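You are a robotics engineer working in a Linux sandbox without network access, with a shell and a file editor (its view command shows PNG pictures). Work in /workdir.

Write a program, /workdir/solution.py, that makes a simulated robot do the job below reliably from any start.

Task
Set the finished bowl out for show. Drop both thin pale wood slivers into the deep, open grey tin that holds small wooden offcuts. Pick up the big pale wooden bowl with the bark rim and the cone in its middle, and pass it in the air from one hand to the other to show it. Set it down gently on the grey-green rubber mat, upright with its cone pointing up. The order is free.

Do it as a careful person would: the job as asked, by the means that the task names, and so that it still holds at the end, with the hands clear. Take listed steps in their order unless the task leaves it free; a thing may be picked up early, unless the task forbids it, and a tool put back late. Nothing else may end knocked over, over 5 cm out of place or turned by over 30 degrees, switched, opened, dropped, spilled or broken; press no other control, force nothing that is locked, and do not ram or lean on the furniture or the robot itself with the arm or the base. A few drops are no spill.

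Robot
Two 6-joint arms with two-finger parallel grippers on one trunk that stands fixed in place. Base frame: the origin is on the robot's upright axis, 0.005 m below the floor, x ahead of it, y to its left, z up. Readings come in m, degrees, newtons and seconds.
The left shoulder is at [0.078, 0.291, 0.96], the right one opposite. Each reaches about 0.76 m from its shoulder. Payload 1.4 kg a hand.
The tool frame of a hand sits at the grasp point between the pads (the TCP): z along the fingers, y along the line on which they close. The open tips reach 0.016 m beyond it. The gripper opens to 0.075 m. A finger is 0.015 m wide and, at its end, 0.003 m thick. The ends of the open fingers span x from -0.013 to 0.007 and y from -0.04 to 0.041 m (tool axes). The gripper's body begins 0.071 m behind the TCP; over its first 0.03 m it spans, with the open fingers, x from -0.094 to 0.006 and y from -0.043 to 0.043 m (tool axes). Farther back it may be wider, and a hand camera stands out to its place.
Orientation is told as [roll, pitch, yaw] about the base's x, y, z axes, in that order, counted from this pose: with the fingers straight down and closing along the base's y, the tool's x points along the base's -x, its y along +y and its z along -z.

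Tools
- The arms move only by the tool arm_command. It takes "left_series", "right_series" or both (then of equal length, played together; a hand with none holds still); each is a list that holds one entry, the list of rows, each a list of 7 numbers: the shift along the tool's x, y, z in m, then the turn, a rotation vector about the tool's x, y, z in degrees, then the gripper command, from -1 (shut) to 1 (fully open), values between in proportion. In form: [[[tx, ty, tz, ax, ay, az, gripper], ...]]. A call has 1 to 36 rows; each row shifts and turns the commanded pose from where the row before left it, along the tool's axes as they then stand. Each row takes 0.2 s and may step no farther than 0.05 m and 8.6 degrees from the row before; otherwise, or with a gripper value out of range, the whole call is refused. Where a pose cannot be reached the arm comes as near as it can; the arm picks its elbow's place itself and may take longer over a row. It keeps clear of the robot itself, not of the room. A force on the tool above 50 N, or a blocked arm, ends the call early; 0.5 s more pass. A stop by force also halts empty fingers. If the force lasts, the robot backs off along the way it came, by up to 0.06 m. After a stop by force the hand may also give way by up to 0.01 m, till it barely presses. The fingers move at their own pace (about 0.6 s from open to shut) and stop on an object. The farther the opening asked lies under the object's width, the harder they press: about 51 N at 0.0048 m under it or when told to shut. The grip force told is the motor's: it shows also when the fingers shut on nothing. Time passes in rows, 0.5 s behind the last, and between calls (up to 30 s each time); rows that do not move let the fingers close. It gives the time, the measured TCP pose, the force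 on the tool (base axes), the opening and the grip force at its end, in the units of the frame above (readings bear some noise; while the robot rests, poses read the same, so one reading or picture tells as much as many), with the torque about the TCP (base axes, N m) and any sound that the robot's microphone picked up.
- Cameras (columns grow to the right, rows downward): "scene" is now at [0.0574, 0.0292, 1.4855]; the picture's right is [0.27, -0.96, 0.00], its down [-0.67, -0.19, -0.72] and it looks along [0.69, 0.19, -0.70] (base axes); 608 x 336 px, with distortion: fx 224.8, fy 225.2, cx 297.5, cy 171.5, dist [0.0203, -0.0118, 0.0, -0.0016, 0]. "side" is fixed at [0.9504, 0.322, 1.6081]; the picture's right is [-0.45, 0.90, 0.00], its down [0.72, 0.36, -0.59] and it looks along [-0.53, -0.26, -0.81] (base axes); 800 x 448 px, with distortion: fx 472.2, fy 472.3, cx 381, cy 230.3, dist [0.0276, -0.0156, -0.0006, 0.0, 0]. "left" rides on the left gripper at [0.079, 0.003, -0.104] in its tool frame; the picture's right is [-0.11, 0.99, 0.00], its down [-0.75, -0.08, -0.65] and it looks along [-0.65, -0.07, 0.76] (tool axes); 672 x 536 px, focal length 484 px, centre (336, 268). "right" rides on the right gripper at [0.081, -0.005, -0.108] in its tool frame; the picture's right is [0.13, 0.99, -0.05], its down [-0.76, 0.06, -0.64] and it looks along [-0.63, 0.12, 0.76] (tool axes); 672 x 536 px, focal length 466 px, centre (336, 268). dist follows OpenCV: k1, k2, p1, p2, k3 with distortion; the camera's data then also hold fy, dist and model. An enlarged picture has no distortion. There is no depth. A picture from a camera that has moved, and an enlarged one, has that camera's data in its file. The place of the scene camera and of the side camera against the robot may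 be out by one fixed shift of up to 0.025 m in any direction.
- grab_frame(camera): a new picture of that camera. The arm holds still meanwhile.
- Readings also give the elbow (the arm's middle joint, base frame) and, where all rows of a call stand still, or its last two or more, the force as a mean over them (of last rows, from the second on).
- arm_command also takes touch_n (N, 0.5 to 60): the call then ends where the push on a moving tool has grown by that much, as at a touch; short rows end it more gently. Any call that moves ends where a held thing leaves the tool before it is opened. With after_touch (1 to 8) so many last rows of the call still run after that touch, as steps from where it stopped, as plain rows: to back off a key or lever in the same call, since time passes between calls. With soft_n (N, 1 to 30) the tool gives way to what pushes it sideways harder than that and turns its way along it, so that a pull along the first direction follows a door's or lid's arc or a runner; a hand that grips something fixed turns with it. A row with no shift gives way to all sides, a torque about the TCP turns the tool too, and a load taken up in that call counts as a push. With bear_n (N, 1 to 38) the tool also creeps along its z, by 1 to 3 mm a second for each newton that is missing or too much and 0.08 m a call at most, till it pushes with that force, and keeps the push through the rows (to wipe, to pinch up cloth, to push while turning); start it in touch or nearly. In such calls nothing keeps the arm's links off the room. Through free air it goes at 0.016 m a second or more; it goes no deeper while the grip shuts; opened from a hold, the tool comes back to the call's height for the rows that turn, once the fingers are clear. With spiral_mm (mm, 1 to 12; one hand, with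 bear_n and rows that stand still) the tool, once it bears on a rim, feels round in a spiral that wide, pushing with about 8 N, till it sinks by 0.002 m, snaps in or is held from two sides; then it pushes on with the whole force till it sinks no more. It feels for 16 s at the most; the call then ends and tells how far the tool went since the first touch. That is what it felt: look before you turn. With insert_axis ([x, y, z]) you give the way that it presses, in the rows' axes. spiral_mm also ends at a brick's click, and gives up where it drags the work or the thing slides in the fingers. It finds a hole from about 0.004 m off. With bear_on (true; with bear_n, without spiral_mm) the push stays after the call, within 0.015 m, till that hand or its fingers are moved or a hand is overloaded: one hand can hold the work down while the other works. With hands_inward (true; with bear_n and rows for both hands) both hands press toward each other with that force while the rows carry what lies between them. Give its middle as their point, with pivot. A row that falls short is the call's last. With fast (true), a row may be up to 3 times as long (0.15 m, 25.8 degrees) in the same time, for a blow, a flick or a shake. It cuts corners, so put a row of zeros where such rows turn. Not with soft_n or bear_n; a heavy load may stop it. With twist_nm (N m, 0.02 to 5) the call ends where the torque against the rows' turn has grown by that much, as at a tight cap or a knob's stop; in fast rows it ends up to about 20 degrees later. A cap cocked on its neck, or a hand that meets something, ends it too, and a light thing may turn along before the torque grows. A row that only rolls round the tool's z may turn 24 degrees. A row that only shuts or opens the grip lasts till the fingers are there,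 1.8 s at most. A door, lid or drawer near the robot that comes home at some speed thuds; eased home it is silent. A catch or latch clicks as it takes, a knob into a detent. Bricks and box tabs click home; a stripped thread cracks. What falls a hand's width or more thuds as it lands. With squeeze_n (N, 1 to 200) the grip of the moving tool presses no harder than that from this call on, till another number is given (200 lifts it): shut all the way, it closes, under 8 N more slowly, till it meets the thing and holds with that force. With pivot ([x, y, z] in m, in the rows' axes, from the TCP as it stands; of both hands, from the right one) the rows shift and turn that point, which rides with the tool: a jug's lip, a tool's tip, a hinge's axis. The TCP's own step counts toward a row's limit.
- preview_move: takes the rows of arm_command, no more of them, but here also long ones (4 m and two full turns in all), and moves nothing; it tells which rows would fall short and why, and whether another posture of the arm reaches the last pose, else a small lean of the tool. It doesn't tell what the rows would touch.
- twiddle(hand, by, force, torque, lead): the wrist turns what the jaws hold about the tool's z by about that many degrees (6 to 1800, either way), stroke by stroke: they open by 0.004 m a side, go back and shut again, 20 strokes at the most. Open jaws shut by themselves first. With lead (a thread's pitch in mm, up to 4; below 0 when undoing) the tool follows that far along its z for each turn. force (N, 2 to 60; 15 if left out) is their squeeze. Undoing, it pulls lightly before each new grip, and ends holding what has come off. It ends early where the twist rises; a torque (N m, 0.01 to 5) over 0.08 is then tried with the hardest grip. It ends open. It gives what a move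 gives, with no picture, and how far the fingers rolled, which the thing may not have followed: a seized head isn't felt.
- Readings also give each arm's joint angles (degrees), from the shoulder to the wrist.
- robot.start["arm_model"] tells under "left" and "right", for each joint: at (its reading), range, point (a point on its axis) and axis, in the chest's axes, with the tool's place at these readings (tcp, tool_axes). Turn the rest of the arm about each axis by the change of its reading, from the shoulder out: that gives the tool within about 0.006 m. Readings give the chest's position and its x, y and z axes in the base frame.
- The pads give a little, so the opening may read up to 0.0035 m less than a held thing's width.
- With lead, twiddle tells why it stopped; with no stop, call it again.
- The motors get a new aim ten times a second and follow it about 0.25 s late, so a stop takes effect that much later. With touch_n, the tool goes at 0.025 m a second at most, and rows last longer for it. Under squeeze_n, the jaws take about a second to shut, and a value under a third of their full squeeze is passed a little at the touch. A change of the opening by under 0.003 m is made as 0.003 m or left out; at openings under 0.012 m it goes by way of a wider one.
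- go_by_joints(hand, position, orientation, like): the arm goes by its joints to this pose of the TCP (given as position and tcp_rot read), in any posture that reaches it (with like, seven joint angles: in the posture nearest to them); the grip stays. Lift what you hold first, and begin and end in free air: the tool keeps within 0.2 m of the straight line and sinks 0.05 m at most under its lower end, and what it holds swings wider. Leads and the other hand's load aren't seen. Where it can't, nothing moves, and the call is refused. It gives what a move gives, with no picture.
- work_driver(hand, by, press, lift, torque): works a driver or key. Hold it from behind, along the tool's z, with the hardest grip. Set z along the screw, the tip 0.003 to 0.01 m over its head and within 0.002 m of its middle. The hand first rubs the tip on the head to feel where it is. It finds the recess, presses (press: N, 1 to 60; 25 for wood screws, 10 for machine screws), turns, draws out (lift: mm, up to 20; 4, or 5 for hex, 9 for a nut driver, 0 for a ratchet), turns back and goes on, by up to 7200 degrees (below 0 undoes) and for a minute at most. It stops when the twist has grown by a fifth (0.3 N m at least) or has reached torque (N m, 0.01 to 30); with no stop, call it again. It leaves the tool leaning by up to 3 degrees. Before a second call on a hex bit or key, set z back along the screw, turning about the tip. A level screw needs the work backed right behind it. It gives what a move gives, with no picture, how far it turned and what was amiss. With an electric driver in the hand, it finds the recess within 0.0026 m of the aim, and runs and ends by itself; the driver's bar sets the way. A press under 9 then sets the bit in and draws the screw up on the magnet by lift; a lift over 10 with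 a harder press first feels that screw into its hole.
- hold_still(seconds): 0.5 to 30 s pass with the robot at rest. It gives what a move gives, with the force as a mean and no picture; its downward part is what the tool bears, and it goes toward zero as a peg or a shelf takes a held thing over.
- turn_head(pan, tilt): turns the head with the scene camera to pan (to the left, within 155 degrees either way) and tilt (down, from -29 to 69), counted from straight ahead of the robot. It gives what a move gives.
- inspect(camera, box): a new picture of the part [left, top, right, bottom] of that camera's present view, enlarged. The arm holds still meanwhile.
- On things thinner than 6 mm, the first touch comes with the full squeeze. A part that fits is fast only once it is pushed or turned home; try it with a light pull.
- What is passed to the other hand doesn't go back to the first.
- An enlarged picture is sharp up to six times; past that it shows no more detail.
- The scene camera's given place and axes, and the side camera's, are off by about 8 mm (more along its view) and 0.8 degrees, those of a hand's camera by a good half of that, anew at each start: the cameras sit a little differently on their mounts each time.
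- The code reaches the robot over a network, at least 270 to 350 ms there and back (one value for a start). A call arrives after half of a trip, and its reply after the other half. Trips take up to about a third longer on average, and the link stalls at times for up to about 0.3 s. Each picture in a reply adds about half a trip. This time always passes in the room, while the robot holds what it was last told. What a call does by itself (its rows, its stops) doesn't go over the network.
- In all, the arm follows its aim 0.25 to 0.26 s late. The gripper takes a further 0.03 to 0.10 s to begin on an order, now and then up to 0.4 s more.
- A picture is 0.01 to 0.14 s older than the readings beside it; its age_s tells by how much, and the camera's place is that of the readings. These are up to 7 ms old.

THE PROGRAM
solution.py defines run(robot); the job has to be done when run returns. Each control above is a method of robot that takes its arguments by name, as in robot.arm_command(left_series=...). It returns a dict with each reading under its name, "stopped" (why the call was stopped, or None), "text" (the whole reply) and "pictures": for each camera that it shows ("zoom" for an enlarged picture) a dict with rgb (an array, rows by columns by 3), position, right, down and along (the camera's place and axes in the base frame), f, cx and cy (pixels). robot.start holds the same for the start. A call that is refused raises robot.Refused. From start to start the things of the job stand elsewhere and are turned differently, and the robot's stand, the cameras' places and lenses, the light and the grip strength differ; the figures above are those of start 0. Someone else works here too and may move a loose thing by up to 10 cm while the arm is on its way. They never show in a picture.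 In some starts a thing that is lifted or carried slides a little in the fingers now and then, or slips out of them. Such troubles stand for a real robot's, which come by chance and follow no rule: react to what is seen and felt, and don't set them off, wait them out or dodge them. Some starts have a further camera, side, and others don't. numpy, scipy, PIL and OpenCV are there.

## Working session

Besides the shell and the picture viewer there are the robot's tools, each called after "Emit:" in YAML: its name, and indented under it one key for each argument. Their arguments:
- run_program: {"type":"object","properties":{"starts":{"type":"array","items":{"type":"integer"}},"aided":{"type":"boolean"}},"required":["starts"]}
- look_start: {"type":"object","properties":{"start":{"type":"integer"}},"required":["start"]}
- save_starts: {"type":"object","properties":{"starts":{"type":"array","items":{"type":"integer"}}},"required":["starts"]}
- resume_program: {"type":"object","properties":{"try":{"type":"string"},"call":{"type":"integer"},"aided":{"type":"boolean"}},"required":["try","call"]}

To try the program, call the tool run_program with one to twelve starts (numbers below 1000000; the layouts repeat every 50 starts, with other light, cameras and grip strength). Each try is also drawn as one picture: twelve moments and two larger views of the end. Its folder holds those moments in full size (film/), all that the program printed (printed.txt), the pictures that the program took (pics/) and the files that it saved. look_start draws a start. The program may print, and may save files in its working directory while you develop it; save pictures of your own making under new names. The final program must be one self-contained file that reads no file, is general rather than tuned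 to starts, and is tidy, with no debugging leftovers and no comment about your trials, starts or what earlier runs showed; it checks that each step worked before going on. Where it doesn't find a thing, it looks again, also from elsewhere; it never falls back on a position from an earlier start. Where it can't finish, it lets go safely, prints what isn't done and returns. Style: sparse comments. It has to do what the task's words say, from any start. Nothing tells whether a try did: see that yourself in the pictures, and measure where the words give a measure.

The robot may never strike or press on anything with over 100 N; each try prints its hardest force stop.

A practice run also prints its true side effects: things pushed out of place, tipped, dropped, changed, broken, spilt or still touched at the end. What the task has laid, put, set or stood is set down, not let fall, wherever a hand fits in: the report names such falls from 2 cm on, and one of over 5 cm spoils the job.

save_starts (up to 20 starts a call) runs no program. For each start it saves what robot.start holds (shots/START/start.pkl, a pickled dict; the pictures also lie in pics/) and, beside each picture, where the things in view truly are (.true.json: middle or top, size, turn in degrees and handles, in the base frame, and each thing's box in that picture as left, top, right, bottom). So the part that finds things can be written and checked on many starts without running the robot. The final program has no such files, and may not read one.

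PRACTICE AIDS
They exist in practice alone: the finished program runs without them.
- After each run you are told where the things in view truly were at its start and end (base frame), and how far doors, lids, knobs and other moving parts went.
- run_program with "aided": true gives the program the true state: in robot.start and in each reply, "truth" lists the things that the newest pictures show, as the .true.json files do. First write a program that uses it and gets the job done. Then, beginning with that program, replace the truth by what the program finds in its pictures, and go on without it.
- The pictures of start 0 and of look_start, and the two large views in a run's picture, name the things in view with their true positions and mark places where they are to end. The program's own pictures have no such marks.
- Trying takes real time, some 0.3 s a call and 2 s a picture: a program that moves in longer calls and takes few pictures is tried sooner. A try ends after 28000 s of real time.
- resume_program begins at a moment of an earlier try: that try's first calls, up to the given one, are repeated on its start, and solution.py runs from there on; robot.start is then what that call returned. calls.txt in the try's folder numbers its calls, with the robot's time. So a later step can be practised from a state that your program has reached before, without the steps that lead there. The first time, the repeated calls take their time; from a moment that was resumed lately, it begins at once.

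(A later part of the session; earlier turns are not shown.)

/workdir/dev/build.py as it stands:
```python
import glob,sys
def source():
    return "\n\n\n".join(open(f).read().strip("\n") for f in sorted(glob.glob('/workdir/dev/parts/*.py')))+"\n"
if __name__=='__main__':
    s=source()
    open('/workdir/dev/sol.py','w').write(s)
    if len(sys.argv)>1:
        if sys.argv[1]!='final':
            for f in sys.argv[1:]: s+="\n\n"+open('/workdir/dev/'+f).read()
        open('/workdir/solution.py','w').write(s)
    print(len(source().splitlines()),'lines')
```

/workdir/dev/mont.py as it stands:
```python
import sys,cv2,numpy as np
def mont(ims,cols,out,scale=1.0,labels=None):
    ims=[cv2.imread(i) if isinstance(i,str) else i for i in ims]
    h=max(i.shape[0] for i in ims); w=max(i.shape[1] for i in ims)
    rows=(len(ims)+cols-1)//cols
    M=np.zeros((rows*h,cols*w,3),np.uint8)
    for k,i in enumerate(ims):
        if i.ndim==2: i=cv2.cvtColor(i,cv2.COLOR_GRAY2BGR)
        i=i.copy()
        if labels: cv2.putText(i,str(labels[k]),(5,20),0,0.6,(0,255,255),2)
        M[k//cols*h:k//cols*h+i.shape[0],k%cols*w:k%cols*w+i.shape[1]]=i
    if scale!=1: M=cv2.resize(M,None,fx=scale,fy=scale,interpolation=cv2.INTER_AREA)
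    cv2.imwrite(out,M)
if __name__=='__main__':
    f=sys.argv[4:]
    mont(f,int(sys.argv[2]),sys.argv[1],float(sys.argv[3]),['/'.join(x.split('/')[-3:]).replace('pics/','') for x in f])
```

View /tmp/a.png

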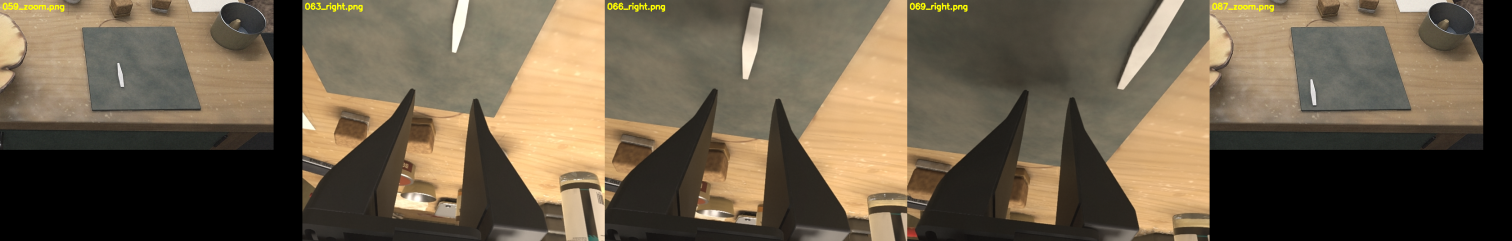

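View /tmp/b.png

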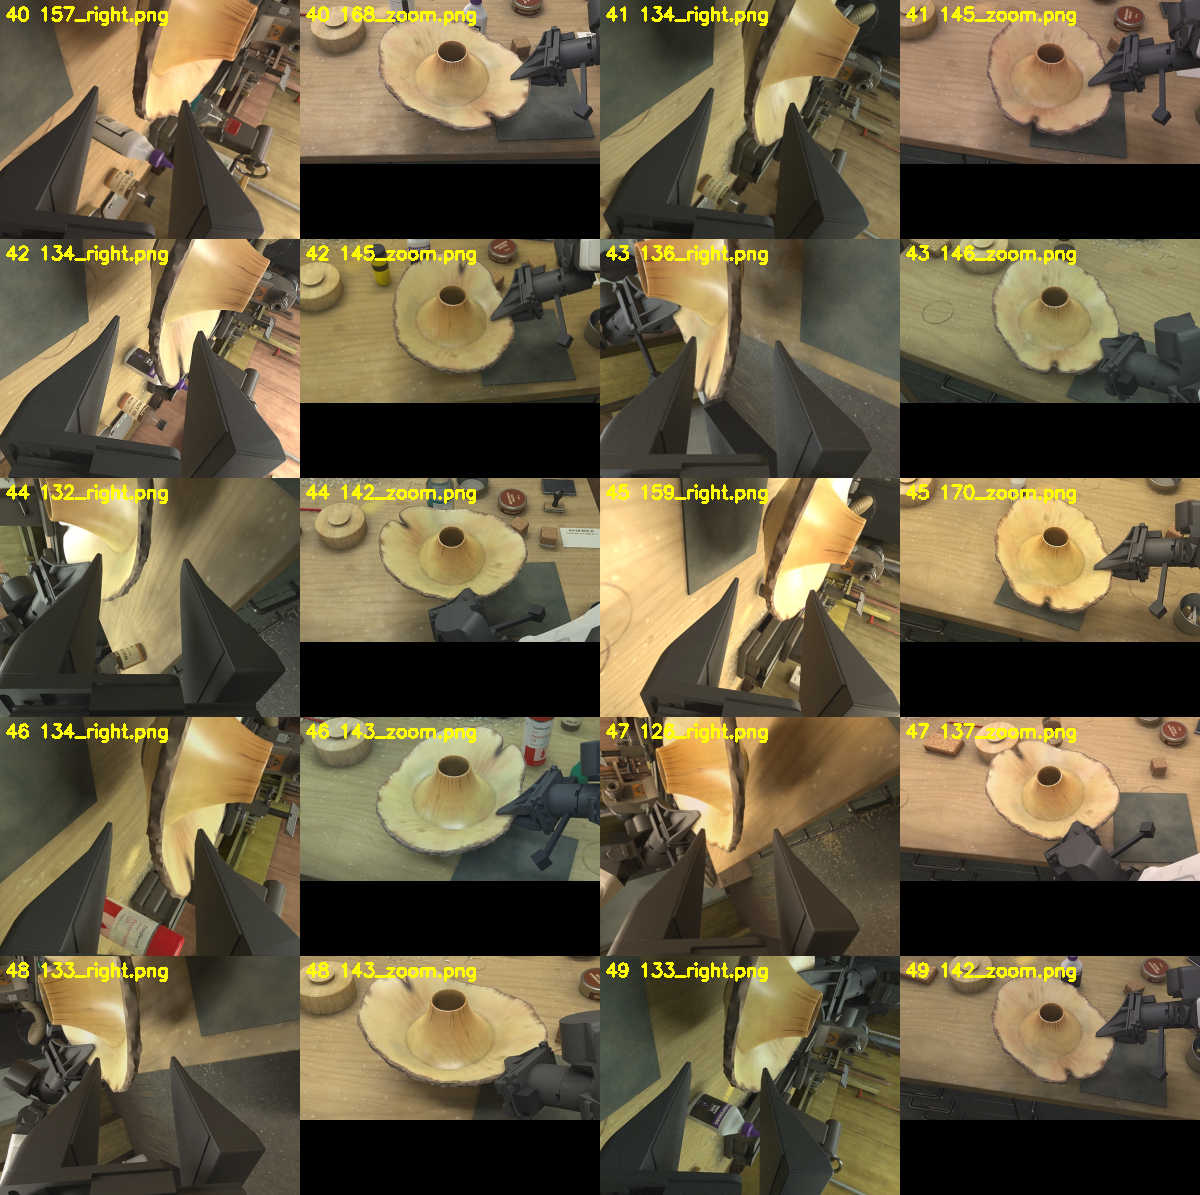

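Emit:
run_program:
  starts: [95,145,195,245,96,90,92,93,94,97,98,99]

```text
start 95: the program ran to its end; ended at 262 s after 138 calls; force stops 0; side effects: none; picture: runs/028_start95/film.png
truly, at the start (base frame, m): wood sliver middle [0.455, 0.151, 0.746], turned 0.0 degrees; scrap tin middle [0.497, -0.194, 0.765], turned -78.0 degrees; wood sliver middle [0.453, 0.067, 0.746], turned 0.0 degrees; volcano bowl middle [0.435, 0.393, 0.796], turned 96.0 degrees; rubber mat top [0.482, 0.113, 0.744], turned -2.0 degrees; rubber mat middle [0.482, 0.113, 0.742], turned 0.0 degrees; parted off stub middle [0.478, -0.188, 0.756], turned -78.0 degrees; parted off stub middle [0.51, -0.181, 0.755], turned -78.0 degrees; parted off stub middle [0.501, -0.212, 0.753], turned -78.0 degrees; lid middle [0.46, -0.405, 0.894], turned -121.0 degrees; penetrating oil can middle [0.46, -0.405, 0.821], turned -121.0 degrees; lid middle [0.385, 0.689, 0.957], turned -7.0 degrees
truly, at the end (base frame, m): wood sliver middle [0.506, -0.198, 0.748], turned 13.0 degrees; scrap tin middle [0.497, -0.194, 0.765], turned -78.0 degrees; wood sliver middle [0.494, -0.198, 0.745], turned 17.0 degrees; volcano bowl middle [0.479, 0.11, 0.801], turned 5.0 degrees; rubber mat top [0.483, 0.113, 0.744], turned -2.0 degrees; lid middle [0.385, 0.689, 0.957], turned -7.0 degrees; lid middle [0.46, -0.405, 0.894], turned -121.0 degrees; deionised water bottle middle [0.385, 0.689, 0.852], turned -7.0 degrees; penetrating oil can middle [0.46, -0.405, 0.821], turned -121.0 degrees
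truly, parts that move: bench cupboard door turns from 0 (shut) to 100 (open) degrees: 0 at the start, 0 to 0 on the way, 0 at the end; top drawer slides from 0 (shut) to 336 (open) mm: 0 at the start, 0 to 0 on the way, 0 at the end; second drawer slides from 0 (shut) to 336 (open) mm: 0 at the start, 0 to 0 on the way, 0 at the end
Done.

start 145: the program ran to its end; ended at 268 s after 139 calls; force stops 0; side effects: none; picture: runs/028_start145/film.png
truly, at the start (base frame, m): wood sliver middle [0.455, 0.151, 0.746], turned 0.0 degrees; scrap tin middle [0.497, -0.194, 0.765], turned -78.0 degrees; wood sliver middle [0.453, 0.067, 0.746], turned 0.0 degrees; volcano bowl middle [0.435, 0.393, 0.796], turned 96.0 degrees; rubber mat top [0.482, 0.113, 0.744], turned -2.0 degrees; rubber mat middle [0.482, 0.113, 0.742], turned 0.0 degrees; parted off stub middle [0.501, -0.212, 0.753], turned -78.0 degrees; lid middle [0.46, -0.405, 0.894], turned -121.0 degrees; penetrating oil can middle [0.46, -0.405, 0.821], turned -121.0 degrees; lid middle [0.385, 0.689, 0.957], turned -7.0 degrees
truly, at the end (base frame, m): wood sliver middle [0.505, -0.195, 0.747], turned 13.0 degrees; scrap tin middle [0.497, -0.194, 0.765], turned -78.0 degrees; wood sliver middle [0.499, -0.2, 0.747], turned 11.0 degrees; volcano bowl middle [0.483, 0.118, 0.801], turned 5.0 degrees; rubber mat top [0.484, 0.119, 0.744], turned -2.0 degrees; lid middle [0.385, 0.689, 0.957], turned -7.0 degrees; lid middle [0.46, -0.405, 0.894], turned -121.0 degrees; deionised water bottle middle [0.385, 0.689, 0.852], turned -7.0 degrees; penetrating oil can middle [0.46, -0.405, 0.821], turned -121.0 degrees
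truly, parts that move: bench cupboard door turns from 0 (shut) to 100 (open) degrees: 0 at the start, 0 to 0 on the way, 0 at the end; top drawer slides from 0 (shut) to 336 (open) mm: 0 at the start, 0 to 0 on the way, 0 at the end; second drawer slides from 0 (shut) to 336 (open) mm: 0 at the start, 0 to 0 on the way, 0 at the end
Done.

start 195: the program ran to its end; ended at 285 s after 152 calls; force stops 0; side effects: none; picture: runs/028_start195/film.png
truly, at the start (base frame, m): wood sliver middle [0.455, 0.151, 0.746], turned 0.0 degrees; scrap tin middle [0.497, -0.194, 0.765], turned -78.0 degrees; wood sliver middle [0.453, 0.067, 0.746], turned 0.0 degrees; volcano bowl middle [0.435, 0.393, 0.796], turned 96.0 degrees; rubber mat top [0.482, 0.113, 0.744], turned -2.0 degrees; rubber mat middle [0.482, 0.113, 0.742], turned 0.0 degrees; parted off stub middle [0.478, -0.188, 0.756], turned -78.0 degrees; parted off stub middle [0.51, -0.181, 0.755], turned -78.0 degrees; parted off stub middle [0.501, -0.212, 0.753], turned -78.0 degrees; lid middle [0.46, -0.405, 0.894], turned -121.0 degrees; glue bottle middle [0.723, 0.3, 0.821], turned 14.0 degrees; penetrating oil can middle [0.46, -0.405, 0.821], turned -121.0 degrees
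truly, at the end (base frame, m): wood sliver middle [0.498, -0.197, 0.747], turned 13.0 degrees; scrap tin middle [0.497, -0.194, 0.765], turned -78.0 degrees; wood sliver middle [0.502, -0.2, 0.747], turned 12.0 degrees; volcano bowl middle [0.477, 0.109, 0.801], turned 6.0 degrees; rubber mat top [0.483, 0.113, 0.744], turned -2.0 degrees; lid middle [0.385, 0.689, 0.957], turned -7.0 degrees; lid middle [0.46, -0.405, 0.894], turned -121.0 degrees; deionised water bottle middle [0.385, 0.689, 0.852], turned -7.0 degrees; penetrating oil can middle [0.46, -0.405, 0.821], turned -121.0 degrees
truly, parts that move: top drawer slides from 0 (shut) to 336 (open) mm: 0 at the start, 0 to 0 on the way, 0 at the end; bench cupboard door turns from 0 (shut) to 100 (open) degrees: 0 at the start, 0 to 0 on the way, 0 at the end; second drawer slides from 0 (shut) to 336 (open) mm: 0 at the start, 0 to 0 on the way, 0 at the end
Setback: the sliver no longer lies where it lay.
Done.

start 245: the program ran to its end; ended at 367 s after 201 calls; force stops 0; side effects: none; picture: runs/028_start245/film.png
truly, at the start (base frame, m): wood sliver middle [0.455, 0.151, 0.746], turned 0.0 degrees; scrap tin middle [0.497, -0.194, 0.765], turned -78.0 degrees; wood sliver middle [0.453, 0.067, 0.746], turned 0.0 degrees; volcano bowl middle [0.435, 0.393, 0.796], turned 96.0 degrees; rubber mat top [0.482, 0.113, 0.744], turned -2.0 degrees; rubber mat middle [0.482, 0.113, 0.742], turned 0.0 degrees; lid middle [0.46, -0.405, 0.894], turned -121.0 degrees; penetrating oil can middle [0.46, -0.405, 0.821], turned -121.0 degrees; glue bottle middle [0.723, 0.3, 0.821], turned 14.0 degrees
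truly, at the end (base frame, m): wood sliver middle [0.5, -0.199, 0.747], turned 6.0 degrees; scrap tin middle [0.497, -0.194, 0.765], turned -78.0 degrees; wood sliver middle [0.506, -0.194, 0.747], turned 11.0 degrees; volcano bowl middle [0.468, 0.114, 0.801], turned 6.0 degrees; rubber mat top [0.473, 0.116, 0.744], turned -4.0 degrees; lid middle [0.385, 0.689, 0.957], turned -7.0 degrees; lid middle [0.46, -0.405, 0.894], turned -121.0 degrees; deionised water bottle middle [0.385, 0.689, 0.852], turned -7.0 degrees; penetrating oil can middle [0.46, -0.405, 0.821], turned -121.0 degrees
truly, parts that move: top drawer slides from 0 (shut) to 336 (open) mm: 0 at the start, 0 to 0 on the way, 0 at the end; bench cupboard door turns from 0 (shut) to 100 (open) degrees: 0 at the start, 0 to 0 on the way, 0 at the end; second drawer slides from 0 (shut) to 336 (open) mm: 0 at the start, 0 to 0 on the way, 0 at the end
Setback: the sliver no longer lies where it lay.
Setback: the fingers did not get the sliver.
Setback: the sliver no longer lies where it lay.
Done.

start 96: the program ran to its end; ended at 266 s after 140 calls; force stops 0; side effects: none; picture: runs/028_start96/film.png
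truly, at the start (base frame, m): wood sliver middle [0.429, 0.121, 0.838], turned 1.0 degrees; scrap tin middle [0.525, -0.255, 0.862], turned 137.0 degrees; wood sliver middle [0.427, 0.027, 0.838], turned 1.0 degrees; volcano bowl middle [0.515, 0.373, 0.893], turned -176.0 degrees; rubber mat top [0.459, 0.078, 0.836], turned -1.0 degrees; parted off stub middle [0.52, -0.277, 0.847], turned 137.0 degrees; parted off stub middle [0.508, -0.239, 0.846], turned 137.0 degrees; parted off stub middle [0.546, -0.248, 0.849], turned 137.0 degrees; rubber mat middle [0.459, 0.078, 0.833], turned 1.0 degrees; polish can middle [0.627, -0.411, 0.88], turned 9.0 degrees; polish cap middle [0.627, -0.411, 0.937], turned 9.0 degrees; felt wax applicator middle [0.659, -0.248, 0.853], turned 16.0 degrees; oil applicator middle [0.652, -0.154, 0.853], turned 32.0 degrees; mount board show card middle [0.728, -0.384, 0.831], turned -83.0 degrees; top drawer middle [0.513, 0.506, 0.697], slid to 0.0 (shut 0.0, open 0.372); rubber stamp middle [0.839, -0.354, 0.871], turned -85.0 degrees
truly, at the end (base frame, m): wood sliver middle [0.515, -0.259, 0.841], turned -12.0 degrees; scrap tin middle [0.525, -0.255, 0.862], turned 137.0 degrees; wood sliver middle [0.524, -0.26, 0.837], turned -10.0 degrees; volcano bowl middle [0.457, 0.074, 0.899], turned 155.0 degrees; rubber mat top [0.459, 0.079, 0.836], turned -2.0 degrees
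truly, parts that move: top drawer slides from 0 (shut) to 372 (open) mm: 0 at the start, 0 to 0 on the way, 0 at the end; bench cupboard door turns from 0 (shut) to 100 (open) degrees: 0 at the start, 0 to 0 on the way, 0 at the end; second drawer slides from 0 (shut) to 372 (open) mm: 0 at the start, 0 to 0 on the way, 0 at the end
Done.

start 90: the program ran to its end; ended at 283 s after 159 calls; force stops 0; side effects: none; picture: runs/028_start90/film.png
truly, at the start (base frame, m): wood sliver middle [0.462, -0.183, 0.842], turned 1.0 degrees; scrap tin middle [0.585, -0.468, 0.866], turned -149.0 degrees; wood sliver middle [0.46, -0.276, 0.842], turned 1.0 degrees; volcano bowl middle [0.466, 0.194, 0.898], turned 97.0 degrees; rubber mat top [0.492, -0.225, 0.84], turned -1.0 degrees; rubber mat middle [0.492, -0.225, 0.838], turned 1.0 degrees; parted off stub middle [0.565, -0.48, 0.851], turned -149.0 degrees; parted off stub middle [0.605, -0.479, 0.852], turned -149.0 degrees; polish can middle [0.552, 0.469, 0.885], turned -27.0 degrees; oil applicator middle [0.662, -0.209, 0.856], turned 13.0 degrees; polish cap middle [0.552, 0.469, 0.942], turned -27.0 degrees; felt wax applicator middle [0.68, -0.312, 0.856], turned -10.0 degrees; mount board show card middle [0.702, -0.46, 0.836], turned -89.0 degrees; top drawer middle [0.58, 0.443, 0.701], slid to 0.0 (shut 0.0, open 0.372); glue bottle middle [0.716, -0.081, 0.923], turned 49.0 degrees; rubber stamp middle [0.787, -0.483, 0.875], turned -96.0 degrees
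truly, at the end (base frame, m): wood sliver middle [0.576, -0.462, 0.845], turned -3.0 degrees; scrap tin middle [0.585, -0.468, 0.866], turned -149.0 degrees; wood sliver middle [0.591, -0.464, 0.841], turned 0.0 degrees; volcano bowl middle [0.476, -0.223, 0.903], turned 98.0 degrees; rubber mat top [0.493, -0.224, 0.84], turned -1.0 degrees; polish cap middle [0.552, 0.469, 0.942], turned -27.0 degrees; polish can middle [0.552, 0.469, 0.885], turned -27.0 degrees
truly, parts that move: top drawer slides from 0 (shut) to 372 (open) mm: 0 at the start, 0 to 0 on the way, 0 at the end; bench cupboard door turns from 0 (shut) to 100 (open) degrees: 0 at the start, 0 to 0 on the way, 0 at the end; second drawer slides from 0 (shut) to 372 (open) mm: 0 at the start, 0 to 0 on the way, 0 at the end
Setback: the sliver no longer lies where it lay.
Done.

start 92: the program ran to its end; ended at 284 s after 155 calls; force stops 0; side effects: none; picture: runs/028_start92/film.png
truly, at the start (base frame, m): wood sliver middle [0.46, -0.243, 0.777], turned -8.0 degrees; scrap tin middle [0.466, -0.484, 0.797], turned 125.0 degrees; wood sliver middle [0.445, -0.328, 0.777], turned -8.0 degrees; volcano bowl middle [0.521, 0.046, 0.828], turned -105.0 degrees; rubber mat top [0.481, -0.286, 0.775], turned -10.0 degrees; lid middle [0.55, 0.31, 0.863], turned 65.0 degrees; green dye bottle middle [0.55, 0.31, 0.818], turned 65.0 degrees; parted off stub middle [0.455, -0.468, 0.784], turned 125.0 degrees; rubber mat middle [0.481, -0.286, 0.772], turned -8.0 degrees; parted off stub middle [0.458, -0.502, 0.786], turned 125.0 degrees; parted off stub middle [0.486, -0.482, 0.788], turned 125.0 degrees
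truly, at the end (base frame, m): wood sliver middle [0.468, -0.491, 0.779], turned -24.0 degrees; scrap tin middle [0.466, -0.484, 0.797], turned 125.0 degrees; wood sliver middle [0.473, -0.492, 0.775], turned -52.0 degrees; volcano bowl middle [0.48, -0.288, 0.833], turned 134.0 degrees; rubber mat top [0.481, -0.286, 0.775], turned -10.0 degrees; parted off stub middle [0.455, -0.468, 0.784], turned 125.0 degrees; parted off stub middle [0.457, -0.503, 0.786], turned 125.0 degrees; parted off stub middle [0.486, -0.482, 0.788], turned 125.0 degrees
truly, parts that move: bench cupboard door turns from 0 (shut) to 100 (open) degrees: 0 at the start, 0 to 0 on the way, 0 at the end; top drawer slides from 0 (shut) to 343 (open) mm: 0 at the start, 0 to 0 on the way, 0 at the end
Setback: the sliver no longer lies where it lay.
Done.

start 93: the program ran to its end; ended at 298 s after 159 calls; force stops 0; side effects: none; picture: runs/028_start93/film.png
truly, at the start (base frame, m): wood sliver middle [0.462, 0.088, 0.776], turned -4.0 degrees; scrap tin middle [0.443, -0.125, 0.798], turned -124.0 degrees; wood sliver middle [0.453, 0.001, 0.776], turned -4.0 degrees; volcano bowl middle [0.51, 0.398, 0.828], turned 88.0 degrees; rubber mat top [0.487, 0.046, 0.774], turned -6.0 degrees; parted off stub middle [0.434, -0.106, 0.786], turned -124.0 degrees; parted off stub middle [0.431, -0.142, 0.783], turned -124.0 degrees; parted off stub middle [0.464, -0.126, 0.785], turned -124.0 degrees; rubber mat middle [0.487, 0.046, 0.772], turned -4.0 degrees; lid middle [0.745, 0.292, 0.902], turned 150.0 degrees
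truly, at the end (base frame, m): wood sliver middle [0.437, -0.114, 0.778], turned 34.0 degrees; scrap tin middle [0.443, -0.125, 0.798], turned -124.0 degrees; wood sliver middle [0.441, -0.119, 0.775], turned 18.0 degrees; volcano bowl middle [0.493, 0.061, 0.832], turned -2.0 degrees; rubber mat top [0.487, 0.047, 0.774], turned -6.0 degrees
truly, parts that move: bench cupboard door turns from 0 (shut) to 100 (open) degrees: 0 at the start, 0 to 0 on the way, 0 at the end; top drawer slides from 0 (shut) to 347 (open) mm: 0 at the start, 0 to 0 on the way, 0 at the end; second drawer slides from 0 (shut) to 347 (open) mm: 0 at the start, 0 to 0 on the way, 0 at the end
Setback: the sliver no longer lies where it lay.
Done.

start 94: the program ran to its end; ended at 308 s after 159 calls; force stops 0; side effects: none; picture: runs/028_start94/film.png
truly, at the start (base frame, m): wood sliver middle [0.446, -0.126, 0.759], turned 4.0 degrees; scrap tin middle [0.396, -0.331, 0.78], turned -112.0 degrees; wood sliver middle [0.45, -0.21, 0.759], turned 4.0 degrees; volcano bowl middle [0.439, 0.179, 0.81], turned -69.0 degrees; rubber mat top [0.476, -0.162, 0.757], turned 2.0 degrees; parted off stub middle [0.384, -0.315, 0.77], turned -112.0 degrees; parted off stub middle [0.389, -0.35, 0.767], turned -112.0 degrees; parted off stub middle [0.416, -0.328, 0.769], turned -112.0 degrees; rubber mat middle [0.476, -0.162, 0.755], turned 4.0 degrees; felt wax applicator middle [0.66, -0.242, 0.773], turned -10.0 degrees; lid middle [0.4, 0.461, 0.897], turned 62.0 degrees; lid middle [0.705, 0.051, 0.977], turned 174.0 degrees; mount board show card middle [0.677, -0.347, 0.753], turned -91.0 degrees
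truly, at the end (base frame, m): wood sliver middle [0.39, -0.333, 0.761], turned -20.0 degrees; scrap tin middle [0.396, -0.331, 0.78], turned -112.0 degrees; wood sliver middle [0.397, -0.341, 0.761], turned -22.0 degrees; volcano bowl middle [0.484, -0.151, 0.815], turned -126.0 degrees; rubber mat top [0.477, -0.162, 0.757], turned 2.0 degrees; lid middle [0.4, 0.461, 0.897], turned 62.0 degrees; oil bottle middle [0.4, 0.461, 0.827], turned 62.0 degrees; parted off stub middle [0.389, -0.351, 0.767], turned -111.0 degrees; parted off stub middle [0.384, -0.315, 0.77], turned -112.0 degrees; parted off stub middle [0.416, -0.328, 0.769], turned -112.0 degrees
truly, parts that move: top drawer slides from 0 (shut) to 339 (open) mm: 0 at the start, 0 to 0 on the way, 0 at the end; second drawer slides from 0 (shut) to 339 (open) mm: 0 at the start, 0 to 0 on the way, 0 at the end; bench cupboard door turns from 0 (shut) to 100 (open) degrees: 0 at the start, 0 to 0 on the way, 0 at the end
Setback: a move was cut short: stopped in row 16 (left hand): the held thing left the tool; the commanded pose is now the measured one.
Done.

start 97: the program ran to its end; ended at 245 s after 133 calls; force stops 0; side effects: none; picture: runs/028_start97/film.png
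truly, at the start (base frame, m): wood sliver middle [0.426, -0.099, 0.746], turned 3.0 degrees; scrap tin middle [0.415, -0.334, 0.767], turned 117.0 degrees; wood sliver middle [0.427, -0.182, 0.746], turned 3.0 degrees; volcano bowl middle [0.455, 0.195, 0.796], turned -97.0 degrees; rubber mat top [0.454, -0.136, 0.744], turned 1.0 degrees; parted off stub middle [0.406, -0.317, 0.753], turned 117.0 degrees; parted off stub middle [0.405, -0.351, 0.756], turned 117.0 degrees; parted off stub middle [0.435, -0.335, 0.756], turned 117.0 degrees; rubber mat middle [0.454, -0.136, 0.742], turned 3.0 degrees; felt wax applicator middle [0.597, -0.303, 0.759], turned 4.0 degrees; oil applicator middle [0.639, -0.158, 0.759], turned 9.0 degrees
truly, at the end (base frame, m): wood sliver middle [0.416, -0.323, 0.749], turned 40.0 degrees; scrap tin middle [0.415, -0.334, 0.767], turned 117.0 degrees; wood sliver middle [0.4, -0.336, 0.745], turned -177.0 degrees; volcano bowl middle [0.471, -0.134, 0.8], turned 173.0 degrees; rubber mat top [0.454, -0.136, 0.744], turned 1.0 degrees; parted off stub middle [0.405, -0.351, 0.756], turned 117.0 degrees; parted off stub middle [0.406, -0.316, 0.753], turned 117.0 degrees; parted off stub middle [0.435, -0.335, 0.756], turned 117.0 degrees
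truly, parts that move: bench cupboard door turns from 0 (shut) to 100 (open) degrees: 0 at the start, 0 to 0 on the way, 0 at the end; top drawer slides from 0 (shut) to 332 (open) mm: 0 at the start, 0 to 0 on the way, 0 at the end; second drawer slides from 0 (shut) to 332 (open) mm: 0 at the start, 0 to 0 on the way, 0 at the end
Done.

start 98: the program ran to its end; ended at 264 s after 139 calls; force stops 0; side effects: none; picture: runs/028_start98/film.png
truly, at the start (base frame, m): wood sliver middle [0.573, -0.072, 0.839], turned -10.0 degrees; scrap tin middle [0.517, -0.3, 0.862], turned -24.0 degrees; wood sliver middle [0.552, -0.164, 0.839], turned -10.0 degrees; volcano bowl middle [0.608, 0.233, 0.896], turned -86.0 degrees; rubber mat top [0.594, -0.12, 0.837], turned -12.0 degrees; parted off stub middle [0.499, -0.313, 0.852], turned -24.0 degrees; parted off stub middle [0.537, -0.309, 0.847], turned -24.0 degrees; rubber mat middle [0.594, -0.12, 0.835], turned -10.0 degrees; glue bottle middle [0.639, 0.543, 0.928], turned -93.0 degrees; oil applicator middle [0.76, -0.192, 0.855], turned 64.0 degrees; top drawer middle [0.726, 0.455, 0.696], slid to 0.0 (shut 0.0, open 0.378); felt wax applicator middle [0.818, -0.339, 0.855], turned -18.0 degrees; mount board show card middle [0.789, -0.473, 0.833], turned -93.0 degrees
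truly, at the end (base frame, m): wood sliver middle [0.51, -0.293, 0.841], turned -4.0 degrees; scrap tin middle [0.517, -0.3, 0.862], turned -24.0 degrees; wood sliver middle [0.532, -0.285, 0.838], turned 38.0 degrees; volcano bowl middle [0.589, -0.115, 0.901], turned -131.0 degrees; rubber mat top [0.595, -0.119, 0.837], turned -13.0 degrees; parted off stub middle [0.499, -0.314, 0.852], turned -24.0 degrees
truly, parts that move: top drawer slides from 0 (shut) to 378 (open) mm: 0 at the start, 0 to 0 on the way, 0 at the end; bench cupboard door turns from 0 (shut) to 100 (open) degrees: 0 at the start, 0 to 0 on the way, 0 at the end; second drawer slides from 0 (shut) to 378 (open) mm: 0 at the start, 0 to 0 on the way, 0 at the end
Done.

start 99: the program ran to its end; ended at 446 s after 234 calls; force stops 0; side effects: none; picture: runs/028_start99/film.png
truly, at the start (base frame, m): wood sliver middle [0.415, -0.078, 0.75], turned -2.0 degrees; scrap tin middle [0.477, -0.315, 0.771], turned 174.0 degrees; wood sliver middle [0.409, -0.163, 0.75], turned -2.0 degrees; volcano bowl middle [0.422, 0.261, 0.801], turned 94.0 degrees; rubber mat top [0.44, -0.118, 0.748], turned -4.0 degrees; parted off stub middle [0.456, -0.312, 0.757], turned 174.0 degrees; rubber mat middle [0.44, -0.118, 0.746], turned -2.0 degrees; parted off stub middle [0.488, -0.298, 0.759], turned 174.0 degrees; parted off stub middle [0.485, -0.333, 0.76], turned 174.0 degrees; felt wax applicator middle [0.58, -0.314, 0.763], turned -56.0 degrees; oil applicator middle [0.677, -0.137, 0.763], turned 41.0 degrees; mount board show card middle [0.653, -0.388, 0.744], turned -86.0 degrees
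truly, at the end (base frame, m): wood sliver middle [0.487, -0.318, 0.752], turned 18.0 degrees; scrap tin middle [0.477, -0.315, 0.771], turned 174.0 degrees; wood sliver middle [0.487, -0.312, 0.752], turned 20.0 degrees; volcano bowl middle [0.439, -0.117, 0.805], turned -27.0 degrees; rubber mat top [0.444, -0.116, 0.748], turned -4.0 degrees; lid middle [0.35, 0.552, 0.835], turned -125.0 degrees; green dye bottle middle [0.35, 0.552, 0.791], turned -125.0 degrees
truly, parts that move: bench cupboard door turns from 0 (shut) to 100 (open) degrees: 0 at the start, 0 to 0 on the way, 0 at the end; top drawer slides from 0 (shut) to 339 (open) mm: 0 at the start, 0 to 0 on the way, 0 at the end; second drawer slides from 0 (shut) to 339 (open) mm: 0 at the start, 0 to 0 on the way, 0 at the end
Setback: the bowl no longer stands where it stood.
Setback: the bowl no longer stands where it stood.
Setback: the bowl no longer stands where it stood.
Setback: the bowl no longer stands where it stood.
Setback: the bowl no longer stands where it stood.
Setback: the bowl no longer stands where it stood.
Done.
```

```bash
cd /workdir/runs/028_start99 && ls pics | grep png | sed 's/.png//' | tail -n +50 | tr '\n' ' '; echo; cat /workdir/dev/replay.py; ls /workdir/dev; sed -n 1,80p /workdir/dev/dbg.py
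```

```text
100_zoom 101_scene 102_zoom 106_zoom 111_scene 112_zoom 113_zoom 114_scene 115_zoom 116_scene 117_zoom 121_zoom 126_scene 127_zoom 128_zoom 129_scene 130_zoom 131_scene 132_zoom 136_zoom 141_scene 142_zoom 143_zoom 144_scene 145_zoom 146_scene 147_zoom 151_zoom 156_scene 157_zoom 158_zoom 159_scene 160_zoom 161_scene 162_zoom 165_zoom 170_scene 171_zoom 172_zoom 173_scene 174_zoom 175_scene 176_zoom 179_zoom 184_scene 185_zoom 186_zoom 187_scene 188_zoom 189_scene 190_zoom 192_scene 193_zoom 194_zoom 195_scene 196_zoom 197_scene 198_zoom 199_scene 200_zoom 202_scene 203_zoom 204_zoom 205_scene 206_zoom 207_scene 208_zoom 211_zoom 212_left 216_zoom 217_left 222_zoom 224_zoom 228_zoom 230_zoom 233_zoom 234_right 237_zoom 238_right 249_zoom 250_zoom 252_zoom 253_zoom 256_zoom 261_scene 262_zoom 263_zoom 264_scene 265_zoom 266_scene 267_zoom 
"""python replay.py RUN : run the present parts against a recording (as long as the calls match)."""
import sys,pickle,glob,os,shutil
import build
def load(run,upto=10**9):
    import cv2
    d=sorted(glob.glob(f'/workdir/runs/{run}/rec.pkl'))[-1][:-7]; rec=pickle.load(open(d+'rec.pkl','rb'))[:upto]
    files=iter(sorted((f for f in glob.glob(d+'pics/*.png') if '/000_' not in f[len(d):]),key=lambda f:int(os.path.basename(f).split('_')[0])))
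    for i,(n,k,r) in enumerate(rec):
        if isinstance(r,str): continue
        for c,p in r['pictures'].items(): p['rgb']=cv2.imread(d+f'pics/000_{c}.png' if i==0 else next(files))[...,::-1].copy()
    return rec
class End(BaseException): pass
class Replay:
    replay=True
    class Refused(Exception): pass
    def __init__(s,run):
        s.rec=load(run); s.start=s.rec[0][2]; s.i=0
    def __getattr__(s,name):
        def call(**kw):
            s.i+=1
            if s.i>=len(s.rec) or s.rec[s.i][0]!=name: raise End(f'diverged at {s.i}: {name}')
            if isinstance(s.rec[s.i][2],str): raise s.Refused(s.rec[s.i][2])
            return s.rec[s.i][2]
        return call
def namespace(debug=True):
    ns={}; src=build.source()+("\n\n"+open('/workdir/dev/dbg.py').read() if debug else '')
    open('/tmp/replay_src.py','w').write(src); exec(compile(src,'/tmp/replay_src.py','exec'),ns); return ns
if __name__=='__main__':
    ns=namespace(); r=Replay(sys.argv[1]); shutil.rmtree('/tmp/rp',ignore_errors=True); os.makedirs('/tmp/rp'); os.chdir('/tmp/rp')
    try: ns['run'](r)
    except End as e: print(e)
a1.py
a2.py
a3.py
a4.py
a5.py
a6.py
base0.py
base1.py
base2.py
build.py
cam.py
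clut.py
dbg.py
e1.py
e2.py
e3.py
e4.py
ed.py
fr.py
fr2.py
fsl.py
hybrid.py
kin.py
lib.py
logm.py
mont.py
off1.py
off2.py
parts
parts_012
replay.py
scen.py
slo.py
sol.py
sol_old.py
state.py
states
summ.py
t2.py
tinm.py
tinrank.py
tinrank2.py
truth.py
which.py
# ---- development harness ----
import pickle, time, traceback, io, contextlib, os, sys
np.set_printoptions(suppress=True, precision=4, linewidth=220)
_OUT = []; _REC = []; _S = dict(t=0, n=0, truth=[], img=0, depth=0)
def _log(*a):
    _OUT.append(f"{_S['n']:3d} {_S['t']:5.0f} " + '  ' * _S['depth'] + ' '.join(str(x) for x in a))
def _mm(v): return '[' + ' '.join(f'{x*1000:.0f}' for x in v) + ']'
def _f(v, n=1): return '[' + ' '.join(f'{x:.{n}f}' for x in v) + ']'
class _Proxy:
    def __init__(s, r): s._r = r; s.start = r.start; s.Refused = r.Refused; _REC.append(('start', {}, r.start))
    def __getattr__(s, name):
        def call(**kw):
            try: rep = getattr(s._r, name)(**kw)
            except s.Refused as e:
                _log('REFUSED', name, e); _REC.append((name, kw, str(e))); raise
            _S['n'] += 1; _S['t'] = rep.get('time', _S['t']); _S['rep'] = rep if 'left_position' in rep else _S.get('rep')
            if rep.get('pictures'): _S['truth'] = rep.get('truth', [])
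            odd = {k: v for k, v in rep.items() if not k.startswith(('left_', 'right_')) and 'joints allow' not in k and k not in ('time', 'text', 'pictures', 'truth', 'chest position', 'chest axes', 'head pan, tilt') and v}
            if odd: _log('NOTE', name, odd.get('stopped') or odd)
            _REC.append((name, kw, rep)); return rep
        return call
def _true(name, near=None):
    T = [t for t in _S['truth'] if t['name'] == name]
    if not T: return None
    return min(T, key=lambda t: np.linalg.norm(np.array(t.get('centre', t.get('top'))) - near)) if near is not None else T[0]
def _short(r):
    if isinstance(r, Hand): return r.name
    if isinstance(r, np.ndarray): return _f(r, 3) if r.ndim == 1 and len(r) < 7 else (f'R(z{heading(r[:,2]):.0f},x{heading(r[:,0]):.0f})' if r.shape == (3, 3) else f'arr{r.shape}')
    if isinstance(r, (tuple, list)): return '(' + ','.join(_short(x) for x in r[:4]) + ')' if len(r) < 9 else f'list{len(r)}'
    if isinstance(r, (float, np.floating)): return f'{r:.3g}'
    return str(r) if isinstance(r, (int, str, bool, type(None), np.bool_, Exception)) else type(r).__name__
def _wrap(cls, name, enter=True, after=None):
    f = getattr(cls, name)
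    def g(self, *a, **k):
        if enter: _log(name, _short(a)); _S['depth'] += 1
        t0 = time.process_time()
        try: r = f(self, *a, **k)
        finally:
            if enter: _S['depth'] -= 1
        if after: after(self, r, a, k)
        elif not enter: _log(name, '->', _short(r), f'{time.process_time()-t0:.1f}s')
        return r
    setattr(cls, name, g)
def _after_move(body, r, legs, k):
    for leg in legs:
        h = leg.hand; p, R = h.pose(); pa, Ra = h.pose(h.aim); rep = _S['rep']
        _log('mv', h.name[0], _mm(p), 'e', _mm(p - pa), _f(rotation_vector(R @ Ra.T)), 'q', _f(h.q, 0), f"w{h.width*1000:.1f}/{rep[h.name+'_finger_force']:.0f}", 'F', _f(rep[h.name + '_ft_force'], 0), f'W{h.weight:.1f}/{h.borne():.1f}' if h.held and h.opening == 0 else '')
def _draw(view, pts, label):
    im = np.ascontiguousarray(view.rgb[..., ::-1]).astype(np.uint8); view.place()
    im[view.free < .5] = im[view.free < .5] // 4 * 3 + np.array([50, 0, 0], np.uint8)
    for u in (view.project(pts) if len(pts) else []):
        if np.abs(u).max() < 5000: cv2.circle(im, (int(u[0] * 16), int(u[1] * 16)), 12, (0, 0, 255), -1, cv2.LINE_AA, 4)
    _S['img'] += 1; cv2.imwrite(f"o{_S['n']:03d}_{_S['img']:03d}_{label}.jpg", im)
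def _after_fit(B, r, a, k):
    view, names, outline = a[:3]
    if not names:
        if not r: _log('fit fingers FAILED', view.camera)
        return
    what = names[-1] if names[-1] != 'form' else 'bowl'; extra = ''
    if what == 'mouth' and r: return
    h = B['mat'][2] - MAT_THICKNESS
    if what == 'mat' and _true('rubber mat'):
        t = _true('rubber mat'); extra = 'err ' + _mm(B['mat'][:3] - t.get('top', t.get('centre')))
    if what == 'tin' and _true('scrap tin'): extra = 'err ' + _mm(B['tin'][:2] - _true('scrap tin')['centre'][:2])
    if what == 'bowl':
        t = _true('volcano bowl'); extra = _mm(B['bowl'][:3]) + _f(B['bowl'][3:])
        if t: extra += ' true ' + _mm([*t['centre'][:2], t['centre'][2] - t['size'][2] / 2 - h]) + f" tilt {t['tilt']} yaw {t['yaw']}"
    _log('fit', what, view.camera, f'{r:.2f}' if r else 'FAILED', extra)
    _draw(view, outline()[0], what + ('' if r else '_FAIL'))
def _after_slivers(b, r, a, k):
    _log('slivers', a[0].camera, [(_mm(s[0]), round(s[1]), round(s[2] * 1000), _mm(s[0] - _true('wood sliver', s[0])['centre']) if _true('wood sliver') else '') for s in r])
    _draw(a[0], np.array([s[0] + toward(s[1]) * s[2] * t for s in r for t in np.linspace(-.5, .5, 9)]), 'slivers')
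_wrap(Body, 'move', False, _after_move); _wrap(Belief, 'fit', False, _after_fit); _wrap(Bench, 'spot_slivers', False, _after_slivers)
def _after_clutter(b, r, a, k):
    _draw(a[0], b.clutter, 'clutter'); B = b.belief
    rep = [x[2] for x in _REC if x[0] == 'grab_frame' and 'scene' in x[2]['pictures']][-1]
    if 'bowl' in B: pickle.dump(dict(mean=B.mean, cov=B.cov, slots=B.slots, radii=b.radii, flaws=b.flaws, pic=rep['pictures']['scene'], truth=rep.get('truth'), start={k: v for k, v in _REC[0][2].items() if k != 'pictures'}), open(f"state{_S['n']:03d}.pkl", 'wb'))
_wrap(Bench, 'map_clutter', False, _after_clutter)
for _n in [n for n in vars(Job) if not n.startswith('_') and n not in ('planner', 'straight', 'bowl_hands', 'not_done', 'plan_pinch') and callable(getattr(Job, n))]: _wrap(Job, _n)
_wrap(Scout, 'survey')
```

View /workdir/runs/028_start94/film.png

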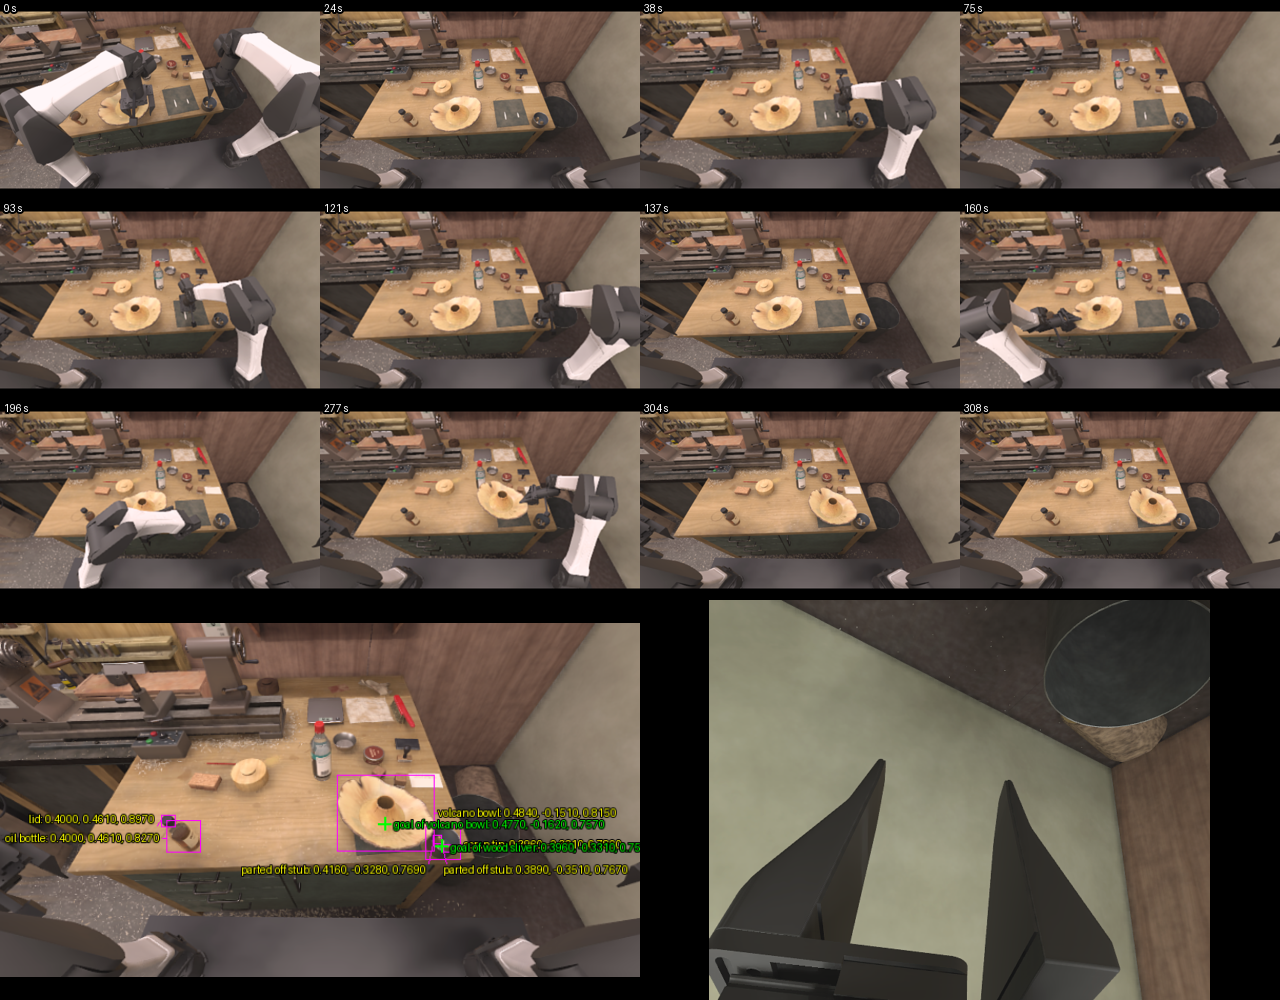

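```bash
cd /workdir/runs/028_start99/pics && python /workdir/dev/mont.py /tmp/a.png 4 0.6 098_zoom.png 106_zoom.png 113_zoom.png 121_zoom.png 136_zoom.png 151_zoom.png 165_zoom.png 179_zoom.png 186_zoom.png 204_zoom.png 211_zoom.png 216_zoom.png
```

```text
(no output)
```

View /tmp/a.png

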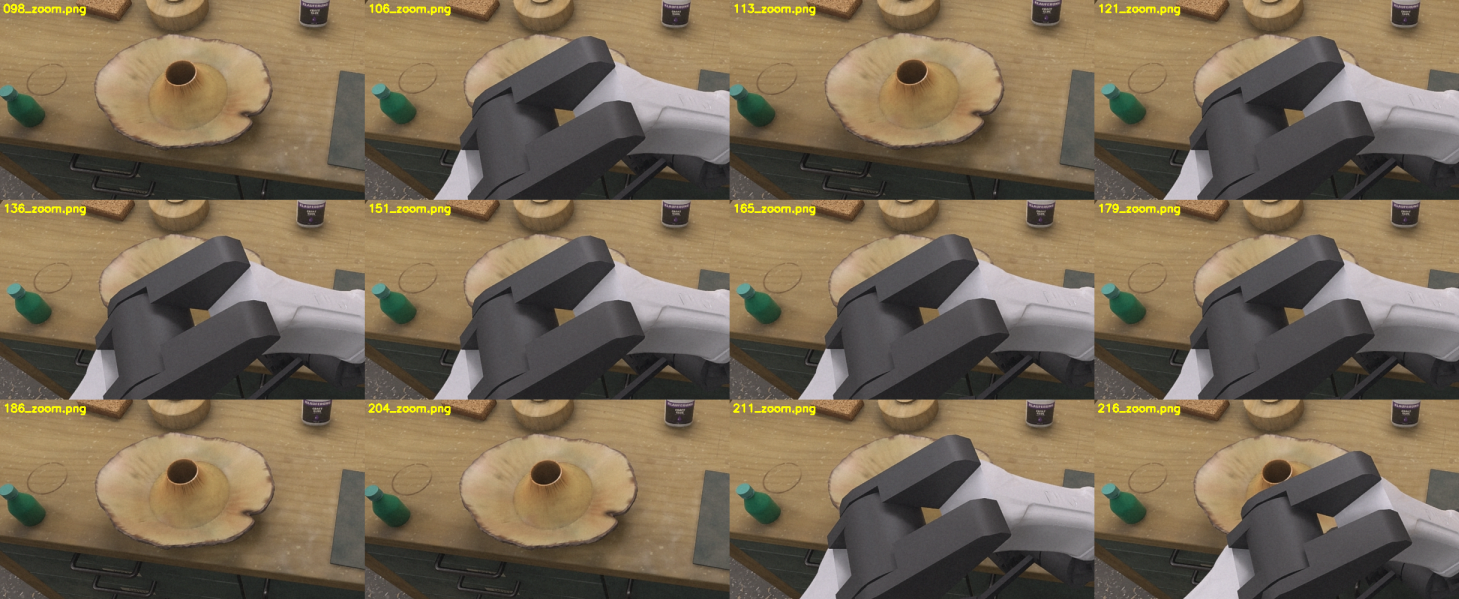

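```bash
cd /workdir/dev && cp -r parts parts_028 && cp ../solution.py final_028.py && python build.py dbg.py && sed -n 80,140p dbg.py | cut -c1-220; cat summ.py | cut -c1-200
```

```text
1689 lines
_wrap(Scout, 'survey')
_wrap(Job, 'plan_pinch', False); _wrap(Bench, 'track_mat', False, lambda b, r, a, k: r and _log('MAT MOVED'))
for _n in ('handover', 'aside', 'righting'): _wrap(Planner, _n, False)
_run = run
def run(robot):
    try: _run(_Proxy(robot))
    except Exception:
        _log(traceback.format_exc()); print(traceback.format_exc()[-600:])
    finally:
        open('out.txt', 'w').write('\n'.join(_OUT) + '\n')
        if type(robot).__name__ != 'Replay': pickle.dump([(n, k, r if isinstance(r, str) else {**r, 'pictures': {c: {**p, 'rgb': None} for c, p in r['pictures'].items()}}) for n, k, r in _REC], open('rec.pkl', 'wb'))
import sys,re,glob
for pat in sys.argv[1:]:
  for d in sorted(glob.glob(f'/workdir/runs/{pat}*'),key=lambda d:[int(x) for x in re.findall(r'\d+',d)]):
    L=open(d+'/out.txt').read().splitlines(); out=[]
    num=lambda s:[float(x) for x in s.split()]
    pc=[re.search(r'-> \((.*?),(\w+),(.*?)\) ',l).groups() for l in L if 'plan_pinch ->' in l]
    hc=[re.search(r'-> \((.*?),',l).group(1) for l in L if 'handover ->' in l]
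    F=[num(re.search(r'F \[(.*?)\]',l).group(1)) for l in L if ' mv ' in l]
    E=[num(re.search(r' e \[(.*?)\]',l).group(1)) for l in L if ' mv ' in l]
    sh={k:min([float(m.group(1)) for l in L for m in [re.search(f'fit {k} '+r'(\d\.\d\d)',l)] if m] or [9]) for k in('bowl scene','tin scene','tin right')}
    tilt=max([int(m.group(1)) for l in L for m in [re.search(r'tilt (\d+)',l)] if m] or [-1])
    print(d.split('/')[-1],'pinch',' '.join(f'{c}{h[0]}' for c,h,a in pc),'hand',*hc,'F%.0f'%max(sum(x*x for x in f)**.5 for f in F),'e%.0f'%max(sum(x*x for x in f)**.5 for f in E),'sh',*sh.values(),'
    for l in L:
        if re.search('FAILED|NOTE|REFUSED|recover|MOVED|uncover|Error',l) and 'fingers FAILED' not in l: print('     ',re.sub(' +',' ',l)[:130])
```

Emit:
run_program:
  starts: [99]
  aided: true

```text
start 99: the program ran to its end; ended at 279 s after 151 calls; force stops 0; side effects: none; picture: runs/029_start99/film.png
truly, at the start (base frame, m): wood sliver middle [0.415, -0.078, 0.75], turned -2.0 degrees; scrap tin middle [0.477, -0.315, 0.771], turned 174.0 degrees; wood sliver middle [0.409, -0.163, 0.75], turned -2.0 degrees; volcano bowl middle [0.422, 0.261, 0.801], turned 94.0 degrees; rubber mat top [0.44, -0.118, 0.748], turned -4.0 degrees; parted off stub middle [0.456, -0.312, 0.757], turned 174.0 degrees; rubber mat middle [0.44, -0.118, 0.746], turned -2.0 degrees; parted off stub middle [0.488, -0.298, 0.759], turned 174.0 degrees; parted off stub middle [0.485, -0.333, 0.76], turned 174.0 degrees; felt wax applicator middle [0.58, -0.314, 0.763], turned -56.0 degrees; oil applicator middle [0.677, -0.137, 0.763], turned 41.0 degrees; mount board show card middle [0.653, -0.388, 0.744], turned -86.0 degrees
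truly, at the end (base frame, m): wood sliver middle [0.486, -0.319, 0.752], turned 12.0 degrees; scrap tin middle [0.477, -0.315, 0.771], turned 174.0 degrees; wood sliver middle [0.485, -0.313, 0.752], turned 6.0 degrees; volcano bowl middle [0.436, -0.116, 0.805], turned 18.0 degrees; rubber mat top [0.442, -0.116, 0.748], turned -4.0 degrees; lid middle [0.35, 0.552, 0.835], turned -125.0 degrees; green dye bottle middle [0.35, 0.552, 0.791], turned -125.0 degrees
truly, parts that move: bench cupboard door turns from 0 (shut) to 100 (open) degrees: 0 at the start, 0 to 0 on the way, 0 at the end; top drawer slides from 0 (shut) to 339 (open) mm: 0 at the start, 0 to 0 on the way, 0 at the end; second drawer slides from 0 (shut) to 339 (open) mm: 0 at the start, 0 to 0 on the way, 0 at the end
Setback: a move was cut short: left hand out of reach, approached as far as the arm can.
Done.
```

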